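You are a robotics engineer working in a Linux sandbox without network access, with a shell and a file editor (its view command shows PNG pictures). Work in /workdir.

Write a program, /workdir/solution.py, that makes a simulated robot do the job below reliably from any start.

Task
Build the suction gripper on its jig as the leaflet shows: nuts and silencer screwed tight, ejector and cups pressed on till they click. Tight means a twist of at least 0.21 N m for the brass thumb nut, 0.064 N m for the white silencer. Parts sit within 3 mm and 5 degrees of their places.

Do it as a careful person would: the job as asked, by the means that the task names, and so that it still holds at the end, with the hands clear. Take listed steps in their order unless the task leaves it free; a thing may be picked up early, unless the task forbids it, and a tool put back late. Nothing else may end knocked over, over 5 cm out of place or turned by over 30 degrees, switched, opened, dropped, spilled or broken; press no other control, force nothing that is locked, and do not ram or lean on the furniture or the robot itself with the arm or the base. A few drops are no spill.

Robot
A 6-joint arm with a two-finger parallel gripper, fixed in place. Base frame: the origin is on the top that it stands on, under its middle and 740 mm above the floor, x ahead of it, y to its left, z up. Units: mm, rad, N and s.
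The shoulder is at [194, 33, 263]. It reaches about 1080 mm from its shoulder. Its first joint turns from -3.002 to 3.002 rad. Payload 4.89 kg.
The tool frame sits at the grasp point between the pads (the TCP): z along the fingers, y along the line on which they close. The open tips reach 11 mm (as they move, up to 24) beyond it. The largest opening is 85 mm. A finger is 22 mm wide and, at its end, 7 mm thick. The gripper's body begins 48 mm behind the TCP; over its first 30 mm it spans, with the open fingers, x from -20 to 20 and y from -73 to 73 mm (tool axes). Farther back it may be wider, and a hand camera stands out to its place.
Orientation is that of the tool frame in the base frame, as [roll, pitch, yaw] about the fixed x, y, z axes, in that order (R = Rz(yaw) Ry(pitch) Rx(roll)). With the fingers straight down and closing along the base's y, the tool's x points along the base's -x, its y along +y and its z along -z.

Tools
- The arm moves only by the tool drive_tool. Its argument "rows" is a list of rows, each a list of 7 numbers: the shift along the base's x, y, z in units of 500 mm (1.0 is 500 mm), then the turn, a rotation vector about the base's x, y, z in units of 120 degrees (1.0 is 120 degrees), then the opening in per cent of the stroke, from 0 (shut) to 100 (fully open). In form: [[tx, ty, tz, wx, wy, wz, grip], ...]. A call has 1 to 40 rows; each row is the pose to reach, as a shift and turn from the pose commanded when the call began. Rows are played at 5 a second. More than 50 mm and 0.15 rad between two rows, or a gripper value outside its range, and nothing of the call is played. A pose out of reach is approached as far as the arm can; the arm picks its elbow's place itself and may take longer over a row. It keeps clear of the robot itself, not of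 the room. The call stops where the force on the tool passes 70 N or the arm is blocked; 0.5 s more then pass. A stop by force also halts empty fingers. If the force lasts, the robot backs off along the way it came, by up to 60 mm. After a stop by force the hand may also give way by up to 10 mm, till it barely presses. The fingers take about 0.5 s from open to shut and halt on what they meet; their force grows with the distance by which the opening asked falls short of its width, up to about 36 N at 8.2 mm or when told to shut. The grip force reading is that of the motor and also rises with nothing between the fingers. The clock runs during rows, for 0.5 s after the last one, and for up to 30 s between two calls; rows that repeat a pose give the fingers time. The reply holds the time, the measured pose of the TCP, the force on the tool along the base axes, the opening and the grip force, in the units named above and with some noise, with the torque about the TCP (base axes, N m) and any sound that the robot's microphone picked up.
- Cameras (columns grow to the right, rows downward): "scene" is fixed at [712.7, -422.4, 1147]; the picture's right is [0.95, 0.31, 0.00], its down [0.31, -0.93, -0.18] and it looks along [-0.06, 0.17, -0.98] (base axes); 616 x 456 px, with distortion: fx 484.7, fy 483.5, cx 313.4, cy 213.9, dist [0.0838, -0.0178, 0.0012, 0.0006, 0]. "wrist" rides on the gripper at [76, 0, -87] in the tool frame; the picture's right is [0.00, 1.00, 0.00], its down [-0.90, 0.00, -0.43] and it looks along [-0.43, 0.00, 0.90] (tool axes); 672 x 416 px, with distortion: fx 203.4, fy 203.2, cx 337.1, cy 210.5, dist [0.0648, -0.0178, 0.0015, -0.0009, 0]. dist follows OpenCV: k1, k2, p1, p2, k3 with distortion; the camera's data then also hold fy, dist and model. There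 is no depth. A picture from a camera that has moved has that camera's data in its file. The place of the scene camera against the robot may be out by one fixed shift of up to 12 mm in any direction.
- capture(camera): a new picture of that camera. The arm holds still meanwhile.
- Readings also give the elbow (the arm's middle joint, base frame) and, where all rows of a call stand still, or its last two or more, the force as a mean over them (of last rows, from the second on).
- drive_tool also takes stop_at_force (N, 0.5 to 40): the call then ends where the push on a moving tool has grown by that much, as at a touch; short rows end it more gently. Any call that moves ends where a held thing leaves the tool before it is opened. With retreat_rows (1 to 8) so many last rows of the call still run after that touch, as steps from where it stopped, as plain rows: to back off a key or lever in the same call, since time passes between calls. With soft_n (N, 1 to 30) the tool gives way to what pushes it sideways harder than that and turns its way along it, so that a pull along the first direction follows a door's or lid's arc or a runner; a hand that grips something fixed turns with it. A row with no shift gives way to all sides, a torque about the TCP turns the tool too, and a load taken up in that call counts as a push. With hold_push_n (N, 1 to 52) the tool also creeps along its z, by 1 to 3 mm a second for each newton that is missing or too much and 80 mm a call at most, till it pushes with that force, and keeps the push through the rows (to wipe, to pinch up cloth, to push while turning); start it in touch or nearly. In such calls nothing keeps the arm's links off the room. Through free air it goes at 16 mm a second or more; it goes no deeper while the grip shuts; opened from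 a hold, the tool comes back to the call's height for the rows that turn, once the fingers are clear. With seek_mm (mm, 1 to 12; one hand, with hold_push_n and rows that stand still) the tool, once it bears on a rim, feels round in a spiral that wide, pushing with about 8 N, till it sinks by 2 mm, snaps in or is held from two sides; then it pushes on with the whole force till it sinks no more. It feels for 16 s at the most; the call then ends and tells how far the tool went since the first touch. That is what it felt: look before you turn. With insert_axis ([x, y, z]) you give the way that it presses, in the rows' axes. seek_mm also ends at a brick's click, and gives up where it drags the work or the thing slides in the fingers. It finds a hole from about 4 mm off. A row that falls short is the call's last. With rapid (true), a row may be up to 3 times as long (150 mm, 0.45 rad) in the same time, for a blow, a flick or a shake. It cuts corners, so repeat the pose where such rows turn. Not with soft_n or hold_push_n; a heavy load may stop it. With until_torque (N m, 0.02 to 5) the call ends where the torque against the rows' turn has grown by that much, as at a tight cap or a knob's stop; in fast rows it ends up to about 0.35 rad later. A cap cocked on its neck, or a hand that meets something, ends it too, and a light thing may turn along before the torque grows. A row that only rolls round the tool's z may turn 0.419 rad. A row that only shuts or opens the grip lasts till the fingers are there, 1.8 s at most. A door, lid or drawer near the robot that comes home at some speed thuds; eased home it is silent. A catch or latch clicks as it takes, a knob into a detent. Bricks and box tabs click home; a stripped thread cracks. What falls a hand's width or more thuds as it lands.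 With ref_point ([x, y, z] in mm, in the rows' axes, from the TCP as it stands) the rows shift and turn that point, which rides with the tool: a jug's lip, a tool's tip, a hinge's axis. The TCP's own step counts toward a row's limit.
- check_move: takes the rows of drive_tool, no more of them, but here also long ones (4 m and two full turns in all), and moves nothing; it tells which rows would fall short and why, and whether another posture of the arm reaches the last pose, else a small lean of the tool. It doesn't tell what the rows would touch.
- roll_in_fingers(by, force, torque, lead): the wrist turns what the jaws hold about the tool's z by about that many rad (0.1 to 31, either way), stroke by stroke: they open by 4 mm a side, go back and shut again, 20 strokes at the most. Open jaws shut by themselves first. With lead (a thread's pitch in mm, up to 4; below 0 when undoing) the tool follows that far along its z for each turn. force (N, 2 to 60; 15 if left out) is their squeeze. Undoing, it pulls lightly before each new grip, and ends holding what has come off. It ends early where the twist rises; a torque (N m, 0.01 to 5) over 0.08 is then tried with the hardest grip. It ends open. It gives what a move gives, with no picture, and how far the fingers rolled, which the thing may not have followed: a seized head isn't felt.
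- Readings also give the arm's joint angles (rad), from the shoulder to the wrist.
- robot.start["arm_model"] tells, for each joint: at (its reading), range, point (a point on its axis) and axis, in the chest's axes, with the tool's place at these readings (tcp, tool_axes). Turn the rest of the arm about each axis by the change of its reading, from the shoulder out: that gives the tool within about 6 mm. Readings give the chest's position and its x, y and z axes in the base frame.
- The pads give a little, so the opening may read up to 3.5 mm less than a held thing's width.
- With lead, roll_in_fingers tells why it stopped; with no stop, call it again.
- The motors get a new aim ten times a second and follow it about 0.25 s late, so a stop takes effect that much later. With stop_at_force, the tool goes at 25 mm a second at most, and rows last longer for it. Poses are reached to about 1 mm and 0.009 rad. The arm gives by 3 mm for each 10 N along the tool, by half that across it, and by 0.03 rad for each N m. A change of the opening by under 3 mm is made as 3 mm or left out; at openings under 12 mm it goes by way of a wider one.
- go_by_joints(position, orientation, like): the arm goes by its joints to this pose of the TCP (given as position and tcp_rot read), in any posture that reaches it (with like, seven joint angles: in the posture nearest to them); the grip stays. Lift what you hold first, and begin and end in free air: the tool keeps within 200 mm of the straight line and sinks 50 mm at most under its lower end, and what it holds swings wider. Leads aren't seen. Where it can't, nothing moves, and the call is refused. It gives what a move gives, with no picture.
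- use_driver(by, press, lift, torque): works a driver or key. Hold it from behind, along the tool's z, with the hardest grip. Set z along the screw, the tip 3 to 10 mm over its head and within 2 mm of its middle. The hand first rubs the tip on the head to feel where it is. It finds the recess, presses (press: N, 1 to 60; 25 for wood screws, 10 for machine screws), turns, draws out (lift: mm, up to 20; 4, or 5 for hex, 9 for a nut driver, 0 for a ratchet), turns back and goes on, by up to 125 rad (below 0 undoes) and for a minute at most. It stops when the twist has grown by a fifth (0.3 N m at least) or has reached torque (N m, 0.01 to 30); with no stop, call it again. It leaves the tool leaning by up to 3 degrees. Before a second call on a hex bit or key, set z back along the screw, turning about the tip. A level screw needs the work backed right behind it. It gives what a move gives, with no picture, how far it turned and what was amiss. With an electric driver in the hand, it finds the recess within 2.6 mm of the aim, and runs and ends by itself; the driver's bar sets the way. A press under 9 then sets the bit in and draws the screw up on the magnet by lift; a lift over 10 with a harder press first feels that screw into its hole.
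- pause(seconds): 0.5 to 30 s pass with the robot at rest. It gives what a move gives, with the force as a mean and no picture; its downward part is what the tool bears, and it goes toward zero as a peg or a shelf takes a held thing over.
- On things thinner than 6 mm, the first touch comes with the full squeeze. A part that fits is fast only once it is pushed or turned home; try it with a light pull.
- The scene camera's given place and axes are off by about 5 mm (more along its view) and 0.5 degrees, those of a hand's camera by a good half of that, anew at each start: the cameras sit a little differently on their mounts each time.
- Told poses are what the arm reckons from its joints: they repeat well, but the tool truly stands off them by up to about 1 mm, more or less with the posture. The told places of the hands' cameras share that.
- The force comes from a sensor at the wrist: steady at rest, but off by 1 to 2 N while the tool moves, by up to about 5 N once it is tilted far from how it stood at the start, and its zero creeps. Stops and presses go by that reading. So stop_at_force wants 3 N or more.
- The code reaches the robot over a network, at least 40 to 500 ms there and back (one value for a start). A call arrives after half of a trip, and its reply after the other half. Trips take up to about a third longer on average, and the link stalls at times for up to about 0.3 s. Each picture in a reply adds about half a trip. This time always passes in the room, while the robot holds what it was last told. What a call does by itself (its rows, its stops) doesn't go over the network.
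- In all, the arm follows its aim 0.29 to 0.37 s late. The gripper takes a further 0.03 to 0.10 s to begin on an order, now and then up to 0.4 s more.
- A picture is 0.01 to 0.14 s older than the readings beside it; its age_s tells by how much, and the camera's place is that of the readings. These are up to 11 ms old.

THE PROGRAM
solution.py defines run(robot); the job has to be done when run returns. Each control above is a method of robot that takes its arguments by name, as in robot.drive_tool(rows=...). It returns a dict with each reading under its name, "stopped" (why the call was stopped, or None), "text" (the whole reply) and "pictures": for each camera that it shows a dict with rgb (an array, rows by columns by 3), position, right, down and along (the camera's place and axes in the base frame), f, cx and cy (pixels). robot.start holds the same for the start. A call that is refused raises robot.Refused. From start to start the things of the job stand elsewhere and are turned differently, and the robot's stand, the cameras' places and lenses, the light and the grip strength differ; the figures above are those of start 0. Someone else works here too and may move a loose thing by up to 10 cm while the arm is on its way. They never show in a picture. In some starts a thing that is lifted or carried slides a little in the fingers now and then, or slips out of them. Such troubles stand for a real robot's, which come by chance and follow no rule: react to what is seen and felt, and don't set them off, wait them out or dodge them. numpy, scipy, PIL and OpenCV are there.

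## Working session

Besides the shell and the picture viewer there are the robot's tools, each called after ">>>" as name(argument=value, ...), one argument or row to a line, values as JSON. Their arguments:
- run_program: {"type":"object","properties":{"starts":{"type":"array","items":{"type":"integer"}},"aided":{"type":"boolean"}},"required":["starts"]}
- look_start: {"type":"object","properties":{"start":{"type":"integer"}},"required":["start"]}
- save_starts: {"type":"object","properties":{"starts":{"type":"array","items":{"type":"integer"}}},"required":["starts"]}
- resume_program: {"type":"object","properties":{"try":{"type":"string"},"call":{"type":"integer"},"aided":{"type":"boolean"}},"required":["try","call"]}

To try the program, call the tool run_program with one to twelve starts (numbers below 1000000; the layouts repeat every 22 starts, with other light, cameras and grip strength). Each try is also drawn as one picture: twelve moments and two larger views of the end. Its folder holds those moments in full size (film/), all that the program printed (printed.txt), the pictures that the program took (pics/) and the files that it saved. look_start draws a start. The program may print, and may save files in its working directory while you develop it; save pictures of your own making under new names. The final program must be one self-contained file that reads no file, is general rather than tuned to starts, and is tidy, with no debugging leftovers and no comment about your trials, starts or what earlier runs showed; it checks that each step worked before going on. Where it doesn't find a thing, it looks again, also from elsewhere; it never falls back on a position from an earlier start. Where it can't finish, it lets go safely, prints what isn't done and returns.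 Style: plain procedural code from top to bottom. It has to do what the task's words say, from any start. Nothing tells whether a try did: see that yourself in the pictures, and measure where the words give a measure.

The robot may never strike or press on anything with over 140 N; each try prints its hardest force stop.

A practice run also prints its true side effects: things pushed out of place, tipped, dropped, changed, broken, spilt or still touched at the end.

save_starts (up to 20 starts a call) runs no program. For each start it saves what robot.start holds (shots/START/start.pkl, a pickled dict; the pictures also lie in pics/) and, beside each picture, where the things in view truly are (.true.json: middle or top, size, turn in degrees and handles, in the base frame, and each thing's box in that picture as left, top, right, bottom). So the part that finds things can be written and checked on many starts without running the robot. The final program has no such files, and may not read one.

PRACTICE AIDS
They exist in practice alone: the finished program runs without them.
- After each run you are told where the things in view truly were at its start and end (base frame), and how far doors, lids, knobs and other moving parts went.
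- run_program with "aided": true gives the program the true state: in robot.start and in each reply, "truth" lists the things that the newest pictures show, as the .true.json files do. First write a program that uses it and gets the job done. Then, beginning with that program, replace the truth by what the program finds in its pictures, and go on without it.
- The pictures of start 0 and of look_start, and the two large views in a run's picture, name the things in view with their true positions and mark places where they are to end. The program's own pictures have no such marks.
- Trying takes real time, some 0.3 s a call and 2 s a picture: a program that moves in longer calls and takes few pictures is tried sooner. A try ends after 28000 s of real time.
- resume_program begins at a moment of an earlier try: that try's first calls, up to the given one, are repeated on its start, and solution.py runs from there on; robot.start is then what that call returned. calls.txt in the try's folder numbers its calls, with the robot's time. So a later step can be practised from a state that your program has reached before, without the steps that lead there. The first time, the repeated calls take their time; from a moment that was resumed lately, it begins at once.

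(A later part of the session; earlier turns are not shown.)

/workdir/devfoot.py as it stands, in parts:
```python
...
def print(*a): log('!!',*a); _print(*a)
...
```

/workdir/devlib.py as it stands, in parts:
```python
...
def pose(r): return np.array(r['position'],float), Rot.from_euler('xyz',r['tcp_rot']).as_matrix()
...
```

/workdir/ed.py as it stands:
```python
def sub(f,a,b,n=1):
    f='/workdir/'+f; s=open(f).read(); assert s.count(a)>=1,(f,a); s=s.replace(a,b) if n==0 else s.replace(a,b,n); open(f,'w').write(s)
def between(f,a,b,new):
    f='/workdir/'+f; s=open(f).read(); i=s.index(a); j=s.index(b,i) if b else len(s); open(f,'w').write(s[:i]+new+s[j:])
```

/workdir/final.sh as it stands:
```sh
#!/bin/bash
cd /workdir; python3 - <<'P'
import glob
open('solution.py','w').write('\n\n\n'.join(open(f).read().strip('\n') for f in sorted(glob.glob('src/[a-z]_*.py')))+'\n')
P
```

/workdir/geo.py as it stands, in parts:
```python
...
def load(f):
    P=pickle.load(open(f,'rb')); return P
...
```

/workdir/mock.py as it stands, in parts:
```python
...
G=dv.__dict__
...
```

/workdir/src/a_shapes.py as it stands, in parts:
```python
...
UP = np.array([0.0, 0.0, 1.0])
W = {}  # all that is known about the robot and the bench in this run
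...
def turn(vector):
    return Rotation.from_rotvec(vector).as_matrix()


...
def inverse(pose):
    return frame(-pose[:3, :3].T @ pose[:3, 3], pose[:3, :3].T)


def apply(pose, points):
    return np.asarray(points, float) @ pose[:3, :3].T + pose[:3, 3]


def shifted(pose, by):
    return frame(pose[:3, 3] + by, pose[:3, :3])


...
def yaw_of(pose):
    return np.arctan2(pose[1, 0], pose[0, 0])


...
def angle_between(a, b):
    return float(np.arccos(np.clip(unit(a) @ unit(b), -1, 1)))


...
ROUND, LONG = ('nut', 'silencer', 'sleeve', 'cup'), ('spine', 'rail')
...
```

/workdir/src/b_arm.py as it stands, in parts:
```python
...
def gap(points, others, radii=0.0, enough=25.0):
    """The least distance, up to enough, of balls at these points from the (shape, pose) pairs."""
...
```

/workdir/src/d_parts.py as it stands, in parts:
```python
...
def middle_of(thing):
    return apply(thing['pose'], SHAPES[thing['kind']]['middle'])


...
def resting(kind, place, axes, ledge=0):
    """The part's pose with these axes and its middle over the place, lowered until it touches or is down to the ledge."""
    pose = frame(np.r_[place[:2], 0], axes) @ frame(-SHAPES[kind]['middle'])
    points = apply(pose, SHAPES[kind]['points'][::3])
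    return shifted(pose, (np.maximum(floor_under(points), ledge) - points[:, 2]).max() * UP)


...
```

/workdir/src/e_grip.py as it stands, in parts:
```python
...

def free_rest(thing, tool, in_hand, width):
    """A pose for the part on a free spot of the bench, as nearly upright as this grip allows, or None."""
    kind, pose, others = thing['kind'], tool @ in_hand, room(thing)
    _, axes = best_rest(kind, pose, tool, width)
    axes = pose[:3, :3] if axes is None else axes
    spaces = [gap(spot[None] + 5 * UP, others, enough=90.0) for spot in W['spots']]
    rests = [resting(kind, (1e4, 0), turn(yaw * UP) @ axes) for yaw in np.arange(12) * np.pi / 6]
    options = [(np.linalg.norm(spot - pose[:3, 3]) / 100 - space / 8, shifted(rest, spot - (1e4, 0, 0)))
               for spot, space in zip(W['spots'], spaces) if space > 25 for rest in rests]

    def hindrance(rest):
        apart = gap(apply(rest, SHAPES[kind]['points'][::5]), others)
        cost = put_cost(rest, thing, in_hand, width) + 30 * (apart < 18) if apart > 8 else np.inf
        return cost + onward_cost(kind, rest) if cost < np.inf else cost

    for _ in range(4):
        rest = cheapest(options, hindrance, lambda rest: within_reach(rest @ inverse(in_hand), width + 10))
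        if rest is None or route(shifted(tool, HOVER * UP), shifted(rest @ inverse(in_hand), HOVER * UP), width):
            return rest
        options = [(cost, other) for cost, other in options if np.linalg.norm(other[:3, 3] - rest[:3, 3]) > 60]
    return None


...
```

```bash
cd /workdir; sed -n 700,738p runs/046_start158/log.txt | grep -v capture | cut -c1-170 | tail -24; python3 - <<'E'
import pickle,glob,sol_v050 as S
C=pickle.load(open(sorted(glob.glob('runs/046_start158/ck_*.pkl'))[0],'rb')); print(C['jig'][:3,3],S.yaw_of(C['jig']))
E
sed -n 60,135p mock.py
```

```text
== mount cup call 831 t1492.7 real 2196
      #835 drive 9  t1496.8 p[545.8, -494.1, 100.8] F[1.1, 0.0, 0.1] w85.1/0.1
      #836 drive 1  t1497.8 p[546.0, -493.9, 100.9] F[0.9, 0.3, -0.1] w85.1/0.1
      #841 drive 16  t1502.6 p[550.1, -485.6, 100.8] F[0.4, -0.1, -0.3] w85.1/0.1
      #842 drive 1  t1503.5 p[550.2, -485.4, 100.7] F[0.5, 0.3, -0.5] w85.1/0.1
  scan: cup[ 552 -490   17] T0 0.77=0.87*0.74 
  pick cup[ 552 -490   17] T0 0.77=0.87*0.74  tool [ 551.5 -490.4   36.6] y105.0 ax[ 0.  0. -1.] open 52
      #846 drive 3  t1506.7 p[551.3, -491.0, 86.2] F[0.8, 0.1, 0.5] w52.4/0.1
      #847 drive 1  t1507.7 p[551.4, -490.9, 86.5] F[0.5, 0.1, 0.7] w52.4/0.0
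  colour cup 0.86 [ 551.7 -490.3   -0. ] y0.0 ax[-0. -0.  1.] 
      #849 drive 1  t1509.0 p[551.4, -490.6, 56.8] F[0.2, 0.3, 0.8] w52.4/0.0
      #850 drive 4 [6] t1510.6 p[551.3, -490.5, 36.3] F[0.5, 0.1, 0.6] w52.4/0.1
      #851 drive 3  t1512.2 p[551.7, -491.1, 38.5] F[0.1, 1.3, 4.3] w26.9/30.4
  picked w26.9 in_hand [ 0.6 -0.  38.5] y105.2 ax[ 0.  0. -1.]
      #852 drive 3  t1514.3 p[551.5, -490.7, 86.6] F[0.4, 0.3, -0.3] w26.9/30.2
      #854 drive 6  t1516.8 p[455.2, -391.2, 169.2] F[1.0, 0.1, 0.1] w26.9/29.8
      #855 drive 1  t1517.7 p[455.4, -391.3, 169.1] F[0.9, 0.2, -0.6] w26.9/29.8
  in_hand moved [ 0.2 -0.   0. ] [-0. -0. -0.] 
  feel cup [ 455.4 -390.9  130.6] y105.2 ax[-0.  0. -1.]
      #857 drive 1 [6] t1519.6 p[459.2, -390.7, 155.9] F[0.5, 0.4, 1.9] w26.9/29.7 stopped in row 1: FORCE
!! Trying again: the cup meets something above its place.
      #858 drive 5  t1521.4 p[459.0, -390.4, 205.3] F[0.7, 0.2, -0.8] w26.9/29.3
      #861 drive 7  t1523.8 p[369.7, -450.8, 112.8] F[0.9, 0.2, -0.3] w0.0/24.8 heard: thud, thud stopped in row 5: the held thing left the tool
!! Trying again: the cup has left the fingers.
[ 550.57214932 -310.70838501    0.        ] 0.004646089355766109
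            if stopped: break
        return s.reply(stopped,**k)
    def release(s):
        t=s.held; s.held=None; tl=tilt_of(t['pose'])
        if t['pose'][2,3]<35:
            s.ev.append(s.note+f"->T{np.degrees(tl):.0f} L{np.degrees(angle_between(s.T[:3,2],-UP)):.0f})")
            if 0.5<tl<2.1 and t['kind'] in ROUND:
                a=t['pose'][:3,2]; t['pose']=resting(t['kind'],middle_of(t),turn(swing(UP,a)*(0.94 if t['kind']=='cup' else 0.8 if t['kind']=='nut' and tl<1.28 else np.pi/2)/tl))
        else: t['fixed']=True
    def roll_in_fingers(s,by,lead,torque):
        if s.held: t=s.held; t['pose']=shifted(t['pose'],(FITS[t['kind']][1]-FITS[t['kind']][0])*UP); s.T=s.aim=shifted(s.T,(FITS[t['kind']][1]-FITS[t['kind']][0])*UP); s.release(); s.w+=10
        return s.reply('the twist at the wrist rose to the torque asked for',**{'fingers rolled':19.})
    def check_move(s,rows):
        assert 1<=len(rows)<=40; s.checks=getattr(s,'checks',0)+1; return {'text':'every row is in reach'}
    def capture(s,camera):
        s.pics+=1; a=s.T@s.m
        return {'pictures':{camera:dict(s.start['pictures'][camera],**(dict(position=a[:3,3],right=a[:3,0],down=a[:3,1],along=a[:3,2]) if camera=='wrist' else {}))}}
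def near(kind,pose):
    c=[t for t in rb.things if t['kind']==kind and np.linalg.norm(middle_of(t)-apply(pose,SHAPES[kind]['middle']))<9]; return c[0] if c else None
def m_fit(form,pose,views,freedom,others=(),spreads=0,axes=0):
    if form is BOARD: return rb.board,.7
    if form is LEAFLET: return rb.leaf@LEAFLET_LEAN,.7
    k=[k for k in SHAPES if SHAPES[k] is form][0]; t=near(k,pose)
    if not t: return pose,0.
    return shifted(pose,middle_of(t)-apply(pose,form['middle'])+np.r_[rng.normal(0,.4,2),0]),.7
def m_scan(views,centre,reach,astray=None):
    within=lambda t:(np.abs(apply(inverse(centre),middle_of(t))[:2])<reach).all()
    new=[dict(kind=t['kind'],pose=t['pose'],score=rng.uniform(.5,.7),placed=False,high=False) for t in rb.things if within(t) and not t.get('fixed') and t is not rb.held]
    W['things']=[t for t in W['things'] if t['placed'] or t is W['held'] or not within(t)]+new; return new
def m_layers(view):
    im=np.ones(view['image'].shape[:2],np.float32); P=project(view,apply(rb.jig,list(product((560,760),(230,430),(0,90)))))
    cv2.fillConvexPoly(im,cv2.convexHull(np.int32(P[P[:,0]>-90])),0); return {'bench':im}
G.update(left_at=lambda k,g:None,fit=m_fit,scan=m_scan,colour_at=lambda k,p,v,o:0.7*bool(near(k,p)),find_jig=lambda v:(rb.jig,1),search=lambda *a:(rb.jig,1),find_board=lambda v:(rb.board,1),find_leaflet=lambda v:(rb.leaf,1),calibrate=lambda v:True,note_bench_tone=lambda v:0,layers=m_layers)
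G['look_over']=lambda:None
if __name__=='__main__':
  for n in map(int,sys.argv[1:]):
    rb=R(n); t=time.time(); G['print']=lambda *a:rb.ev.append('['+' '.join(map(str,a)).replace('Trying again: ','')+']'); run(rb)
    print(n,'%.0fs'%(time.time()-t),rb.calls,rb.checks,rb.pics,rb.rows,rb.hit or '',*rb.ev,flush=True)
```

```bash
cd /workdir; python3 - <<'E'
from ed import sub
f='src/e_grip.py'
sub(f,'''def free_rest(thing''','''def brink_cost(spot):
    """Grows toward the bench's open edge, across the jig from the leaflet, where a part that rolls or is knocked is lost."""
    front = -np.sign((inverse(W['jig']) @ W['leaflet'])[1, 3]) * apply(inverse(W['jig']), spot)[1]
    return max(0, front - 80) / 9


def free_rest(thing''')
sub(f,'''    spaces = [gap(spot[None] + 5 * UP, others, enough=90.0) for spot in W['spots']]
    rests = [resting(kind, (1e4, 0), turn(yaw * UP) @ axes) for yaw in np.arange(12) * np.pi / 6]
    options = [(np.linalg.norm(spot - pose[:3, 3]) / 100 - space / 8, shifted(rest, spot - (1e4, 0, 0)))
               for spot, space in zip(W['spots'], spaces) if space > 25 for rest in rests]
''','''    spaces = [(spot, gap(spot[None] + 5 * UP, others, enough=90.0)) for spot in W['spots']]
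    spots = [(np.linalg.norm(spot - pose[:3, 3]) / 100 + brink_cost(spot) - space / 8, spot) for spot, space in spaces if space > 25]
    rests = [resting(kind, (1e4, 0), turn(yaw * UP) @ axes) for yaw in np.arange(12) * np.pi / 6]
    options = [(cost, shifted(rest, spot - (1e4, 0, 0))) for cost, spot in spots for rest in rests]
''')
sub('mock.py',"G['look_over']=lambda:None","G['look_over']=lambda:None; G['colour_match']=lambda *a,**k:(0.7,1,np.zeros(3))\nimport os\nif os.environ.get('OLD'): G['brink_cost']=lambda s:0")
sub('mock.py','''L{np.degrees(angle_between(s.T[:3,2],-UP)):.0f})")''','''@{','.join('%.0f'%v for v in apply(inverse(s.jig),middle_of(t))[:2])})")''')
E
(OMP_NUM_THREADS=1 timeout 560 python3 mock.py 0 5 6 8 11 18 15 > mock_a.txt 2>&1 &  OLD=1 OMP_NUM_THREADS=1 timeout 560 python3 mock.py 0 5 6 8 11 18 15 > mock_b.txt 2>&1; wait); echo NEW; cut -c1-420 mock_a.txt; echo OLD; cut -c1-420 mock_b.txt
```

```text
NEW
0 66s 414 260 110 2154  silencer(797 T90 L34->T0 @330,239) nut(646 T16 L20->T0 @-300,300) sleeve(1005 T0 L23->T0 @269,120) rail(267 T0 L11->T0 @-331,-89) ejector(180 T0 L34->T0 @-300,-60) [The gripper is built.]
5 95s 437 273 114 2265  sleeve(629 T0 L0->T0 @360,150) silencer(829 T90 L34->T0 @240,120) cup(988 T0 L23->T0 @270,270) spine(282 T0 L11->T0 @-330,300) rail(215 T0 L34->T0 @-330,300) ejector(124 T0 L46->T0 @-210,151) [The gripper is built.]
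6 83s 456 289 118 2341  silencer(864 T90 L0->T90 @330,150) sleeve(915 T0 L11->T0 @239,120) silencer(747 T90 L34->T0 @330,149) sleeve(945 T0 L34->T0 @390,151) nut(537 T0 L0->T0 @180,149) rail(268 T0 L11->T0 @-210,60) rail(189 T0 L34->T0 @-360,-30) [The gripper is built.]
8 129s 427 262 110 2176  nut(898 T0 L23->T0 @330,240) silencer(973 T90 L46->T0 @299,180) cup(582 T0 L0->T0 @150,150) cup(938 T0 L23->T0 @390,180) rail(272 T0 L11->T0 @-240,30) [The gripper is built.]
11 94s 446 285 114 2279  silencer(667 T90 L0->T90 @-210,-60) sleeve(949 T0 L11->T0 @391,120) nut(479 T0 L0->T0 @-149,240) nut(555 T0 L0->T0 @-240,-0) silencer(479 T90 L46->T0 @-210,-60) ejector(355 T0 L11->T0 @-390,1) [The gripper is built.]
OLD
0 66s 415 260 110 2157  silencer(797 T90 L34->T0 @330,239) nut(646 T16 L20->T0 @-300,300) sleeve(1005 T0 L23->T0 @269,120) rail(267 T0 L11->T0 @-271,-149) ejector(180 T0 L34->T0 @-300,-60) [The gripper is built.]
5 95s 443 279 114 2255  sleeve(629 T0 L0->T0 @360,150) silencer(829 T90 L34->T0 @240,120) cup(988 T0 L23->T0 @270,270) spine(282 T0 L11->T0 @-240,-180) rail(215 T0 L34->T0 @-270,-120) ejector(124 T0 L46->T0 @-270,-119) [The gripper is built.]
6 75s 477 284 118 2470  silencer(864 T90 L0->T90 @300,-210) sleeve(915 T0 L11->T0 @-30,-180) silencer(854 T90 L34->T0 @300,-209) sleeve(945 T0 L34->T0 @360,179) nut(537 T0 L0->T0 @-120,-180) rail(268 T0 L11->T0 @-330,-90) rail(189 T0 L34->T0 @-361,-29) [The gripper is built.]
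8 112s 422 257 110 2199  cup(938 T0 L23->T0 @330,240) nut(898 T0 L23->T0 @300,179) cup(582 T0 L0->T0 @150,150) silencer(973 T90 L46->T0 @271,240) rail(272 T0 L11->T0 @-240,30) [The gripper is built.]
11 88s 464 281 114 2359  nut(479 T0 L0->T0 @-210,-60) silencer(667 T90 L0->T90 @120,-180) sleeve(949 T0 L11->T0 @390,121) silencer(778 T90 L46->T0 @120,-180) nut(555 T0 L0->T0 @-0,-150) ejector(355 T0 L11->T0 @-391,-0) [The gripper is built.]
```

```bash
cd /workdir; python3 - <<'E'
from ed import sub
f='src/e_grip.py'
sub(f,'''def brink_cost(spot):
    """Grows toward the bench's open edge, across the jig from the leaflet, where a part that rolls or is knocked is lost."""''','''def brink_cost(kind, spot):
    """For a part that can roll, it grows toward the bench's open edge, which lies across the jig from the leaflet."""''')
sub(f,"return max(0, front - 80) / 9","return max(0, front - 80) / 9 if kind in ROUND else 0")
sub(f,"brink_cost(spot) - space","brink_cost(kind, spot) - space")
E
(OMP_NUM_THREADS=1 python3 mock.py 15 18 1 2 3 4 7 9 > mock_a.txt 2>&1 &  OMP_NUM_THREADS=1 python3 mock.py 10 12 13 14 16 17 19 20 21 > mock_b.txt 2>&1; wait); cut -c1-460 mock_a.txt mock_b.txt
```

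```text
Still running in the background as job /tmp/bash_jobs.1000/74bed9e28004 (pid 16831).
```

```bash
cat /tmp/bash_jobs.1000/74bed9e28004/stdout | sed -E 's/\([0-9]+ /(/g; s/ L[0-9]+//g; s/T0->T0 //g'
```

```text
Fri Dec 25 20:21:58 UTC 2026
15 60s 433 269 114 2241  cup(@-240,300) silencer(T90->T0 @360,210) cup(@329,150) sleeve(@-330,241) rail(@-210,-150) ejector(@-300,120) [The gripper is built.]
18 204s 453 298 118 2339  cup(T180->T90 @300,120) cup(T54->T0 @330,150) sleeve(@210,211) cup(T54->T0 @-120,-149) sleeve(@240,119) silencer(T90->T0 @270,210) ejector(@-240,-90) [The gripper is built.]
1 62s 469 312 127 2447  leaflet->[284. 223.] sleeve(@-30,270) cup(@451,150) silencer(T90->T0 @269,150) sleeve(@30,180) nut(@-180,240) leaflet->[-36. 223.] [The gripper is built.]
2 87s 463 295 118 2385  sleeve(@300,240) nut(T47->T0 @-330,270) nut(@210,120) cup(@150,150) silencer(T90->T90 @-450,300) silencer(T90->T0 @-450,300) rail(@-300,120) [The gripper is built.]
3 119s 507 351 139 2678  leaflet->[197. 172.] sleeve(@-120,211) cup(@360,120) sleeve(@-150,300) silencer(T90->T90 @450,120) silencer(T90->T0 @-90,270) sleeve(@450,120) rail(@-240,-90) ejector(@-300,-59) leaflet->[-13. 172.] [The gripper is built.]
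4 105s 513 334 135 2678  leaflet->[240. 220.] sleeve(@-60,210) sleeve(@-120,300) cup(@-209,239) nut(@210,151) cup(@361,120) silencer(T90->T0 @151,149) sleeve(@-419,-60) leaflet->[-80. 220.] [The gripper is built.]
7 134s 494 312 126 2567  cup(@330,180) cup(T152->T90 @-330,240) sleeve(T90->T90 @300,270) sleeve(T90->T0 @300,270) silencer(T90->T0 @360,239) cup(T54->T0 @-150,150) cup(@359,120) rail(@-270,-60) ejector(@-270,59) [The gripper is built.]
9 79s 509 340 135 2637 {'range'} leaflet->[304. 218.] silencer(T90->T0 @-0,210) nut(@-61,301) cup(@180,150) sleeve(@90,181) sleeve(@450,120) sleeve(@330,150) cup(@391,120) leaflet->[ 24. 218.] [The gripper is built.]
10 100s 470 292 118 2406  sleeve(T90->T90 @240,150) silencer(T90->T90 @300,270) silencer(T90->T0 @300,269) sleeve(T90->T0 @241,150) sleeve(T90->T0 @-301,270) rail(@-210,-150) ejector(@-270,-59) [The gripper is built.]
12 83s 462 321 127 2372 {'range'} leaflet->[141. 171.] rail(@-330,-60) nut(@-179,-60) silencer(T90->T0 @-180,89) rail(@-240,59) ejector(@-330,-30) leaflet->[  1. 171.] [The gripper is built.]
13 85s 451 276 114 2320  sleeve(@300,211) nut(@299,300) sleeve(@-300,300) silencer(T94->T94 @-390,239) silencer(T90->T0 @-300,210) ejector(@-270,-60) [The gripper is built.]
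14 128s 541 373 143 2779  leaflet->[330. 212.] cup(@-31,210) sleeve(@450,150) silencer(T90->T0 @-150,270) nut(T46->T0 @30,300) nut(@360,150) cup(@-59,300) cup(@180,119) sleeve(T90->T90 @60,180) sleeve(T90->T0 @61,180) leaflet->[ 80. 212.] [The gripper is built.]
16 142s 526 349 139 2767  leaflet->[323. 193.] silencer(T90->T0 @-0,300) cup(@510,120) cup(@-90,210) sleeve(@30,211) sleeve(T90->T90 @-331,-89) sleeve(T90->T0 @-330,-90) rail(@-240,-30) ejector(@-270,0) leaflet->[ 13. 193.] [The gripper is built.]
17 74s 425 262 110 2206 {'range'} cup(@390,150) nut(@329,181) silencer(T90->T0 @-209,270) rail(@-240,0) ejector(@-241,-0) [The gripper is built.]
19 86s 531 366 143 2737  leaflet->[320. 200.] silencer(T90->T0 @1,210) cup(@-90,270) cup(@30,300) sleeve(T90->T90 @-90,181) sleeve(T90->T0 @-210,270) sleeve(@-90,179) cup(@331,120) nut(@180,120) ejector(@-359,-60) leaflet->[ 20. 200.] [The gripper is built.]
20 164s 473 311 127 2495  leaflet->[324. 227.] cup(@0,210) rail(@-210,31) silencer(T90->T0 @511,120) sleeve(@509,-1) rail(@-270,-31) leaflet->[ 64. 227.] [The gripper is built.]
21 82s 460 293 118 2395  cup(@-360,270) cup(@-210,299) silencer(T90->T90 @-450,210) cup(@360,150) sleeve(@300,120) silencer(T90->T0 @-450,240) ejector(@-300,120) [The gripper is built.]
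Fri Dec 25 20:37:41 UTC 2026
```

```bash
cd /workdir; grep -n "range'" mock.py | cut -c1-200; ./final.sh; python3 -c "import solution"; diff sol_v050.py solution.py; md5sum solution.py
```

```text
34:            if q is None or (q<(-2.96,-.6,.035,-1.15,0,-3.05)).any() or (q>(2.96,1.95,2.86,4.76,2.96,3.05)).any(): s.hit.add('range')
1202a1203,1208
> def brink_cost(kind, spot):
>     """For a part that can roll, it grows toward the bench's open edge, which lies across the jig from the leaflet."""
>     front = -np.sign((inverse(W['jig']) @ W['leaflet'])[1, 3]) * apply(inverse(W['jig']), spot)[1]
>     return max(0, front - 80) / 9 if kind in ROUND else 0
> 
> 
1208c1214,1215
<     spaces = [gap(spot[None] + 5 * UP, others, enough=90.0) for spot in W['spots']]
---
>     spaces = [(spot, gap(spot[None] + 5 * UP, others, enough=90.0)) for spot in W['spots']]
>     spots = [(np.linalg.norm(spot - pose[:3, 3]) / 100 + brink_cost(kind, spot) - space / 8, spot) for spot, space in spaces if space > 25]
1210,1211c1217
<     options = [(np.linalg.norm(spot - pose[:3, 3]) / 100 - space / 8, shifted(rest, spot - (1e4, 0, 0)))
<                for spot, space in zip(W['spots'], spaces) if space > 25 for rest in rests]
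---
>     options = [(cost, shifted(rest, spot - (1e4, 0, 0))) for cost, spot in spots for rest in rests]
67a1013e6d22946183cdb7e34c82071e  solution.py
```

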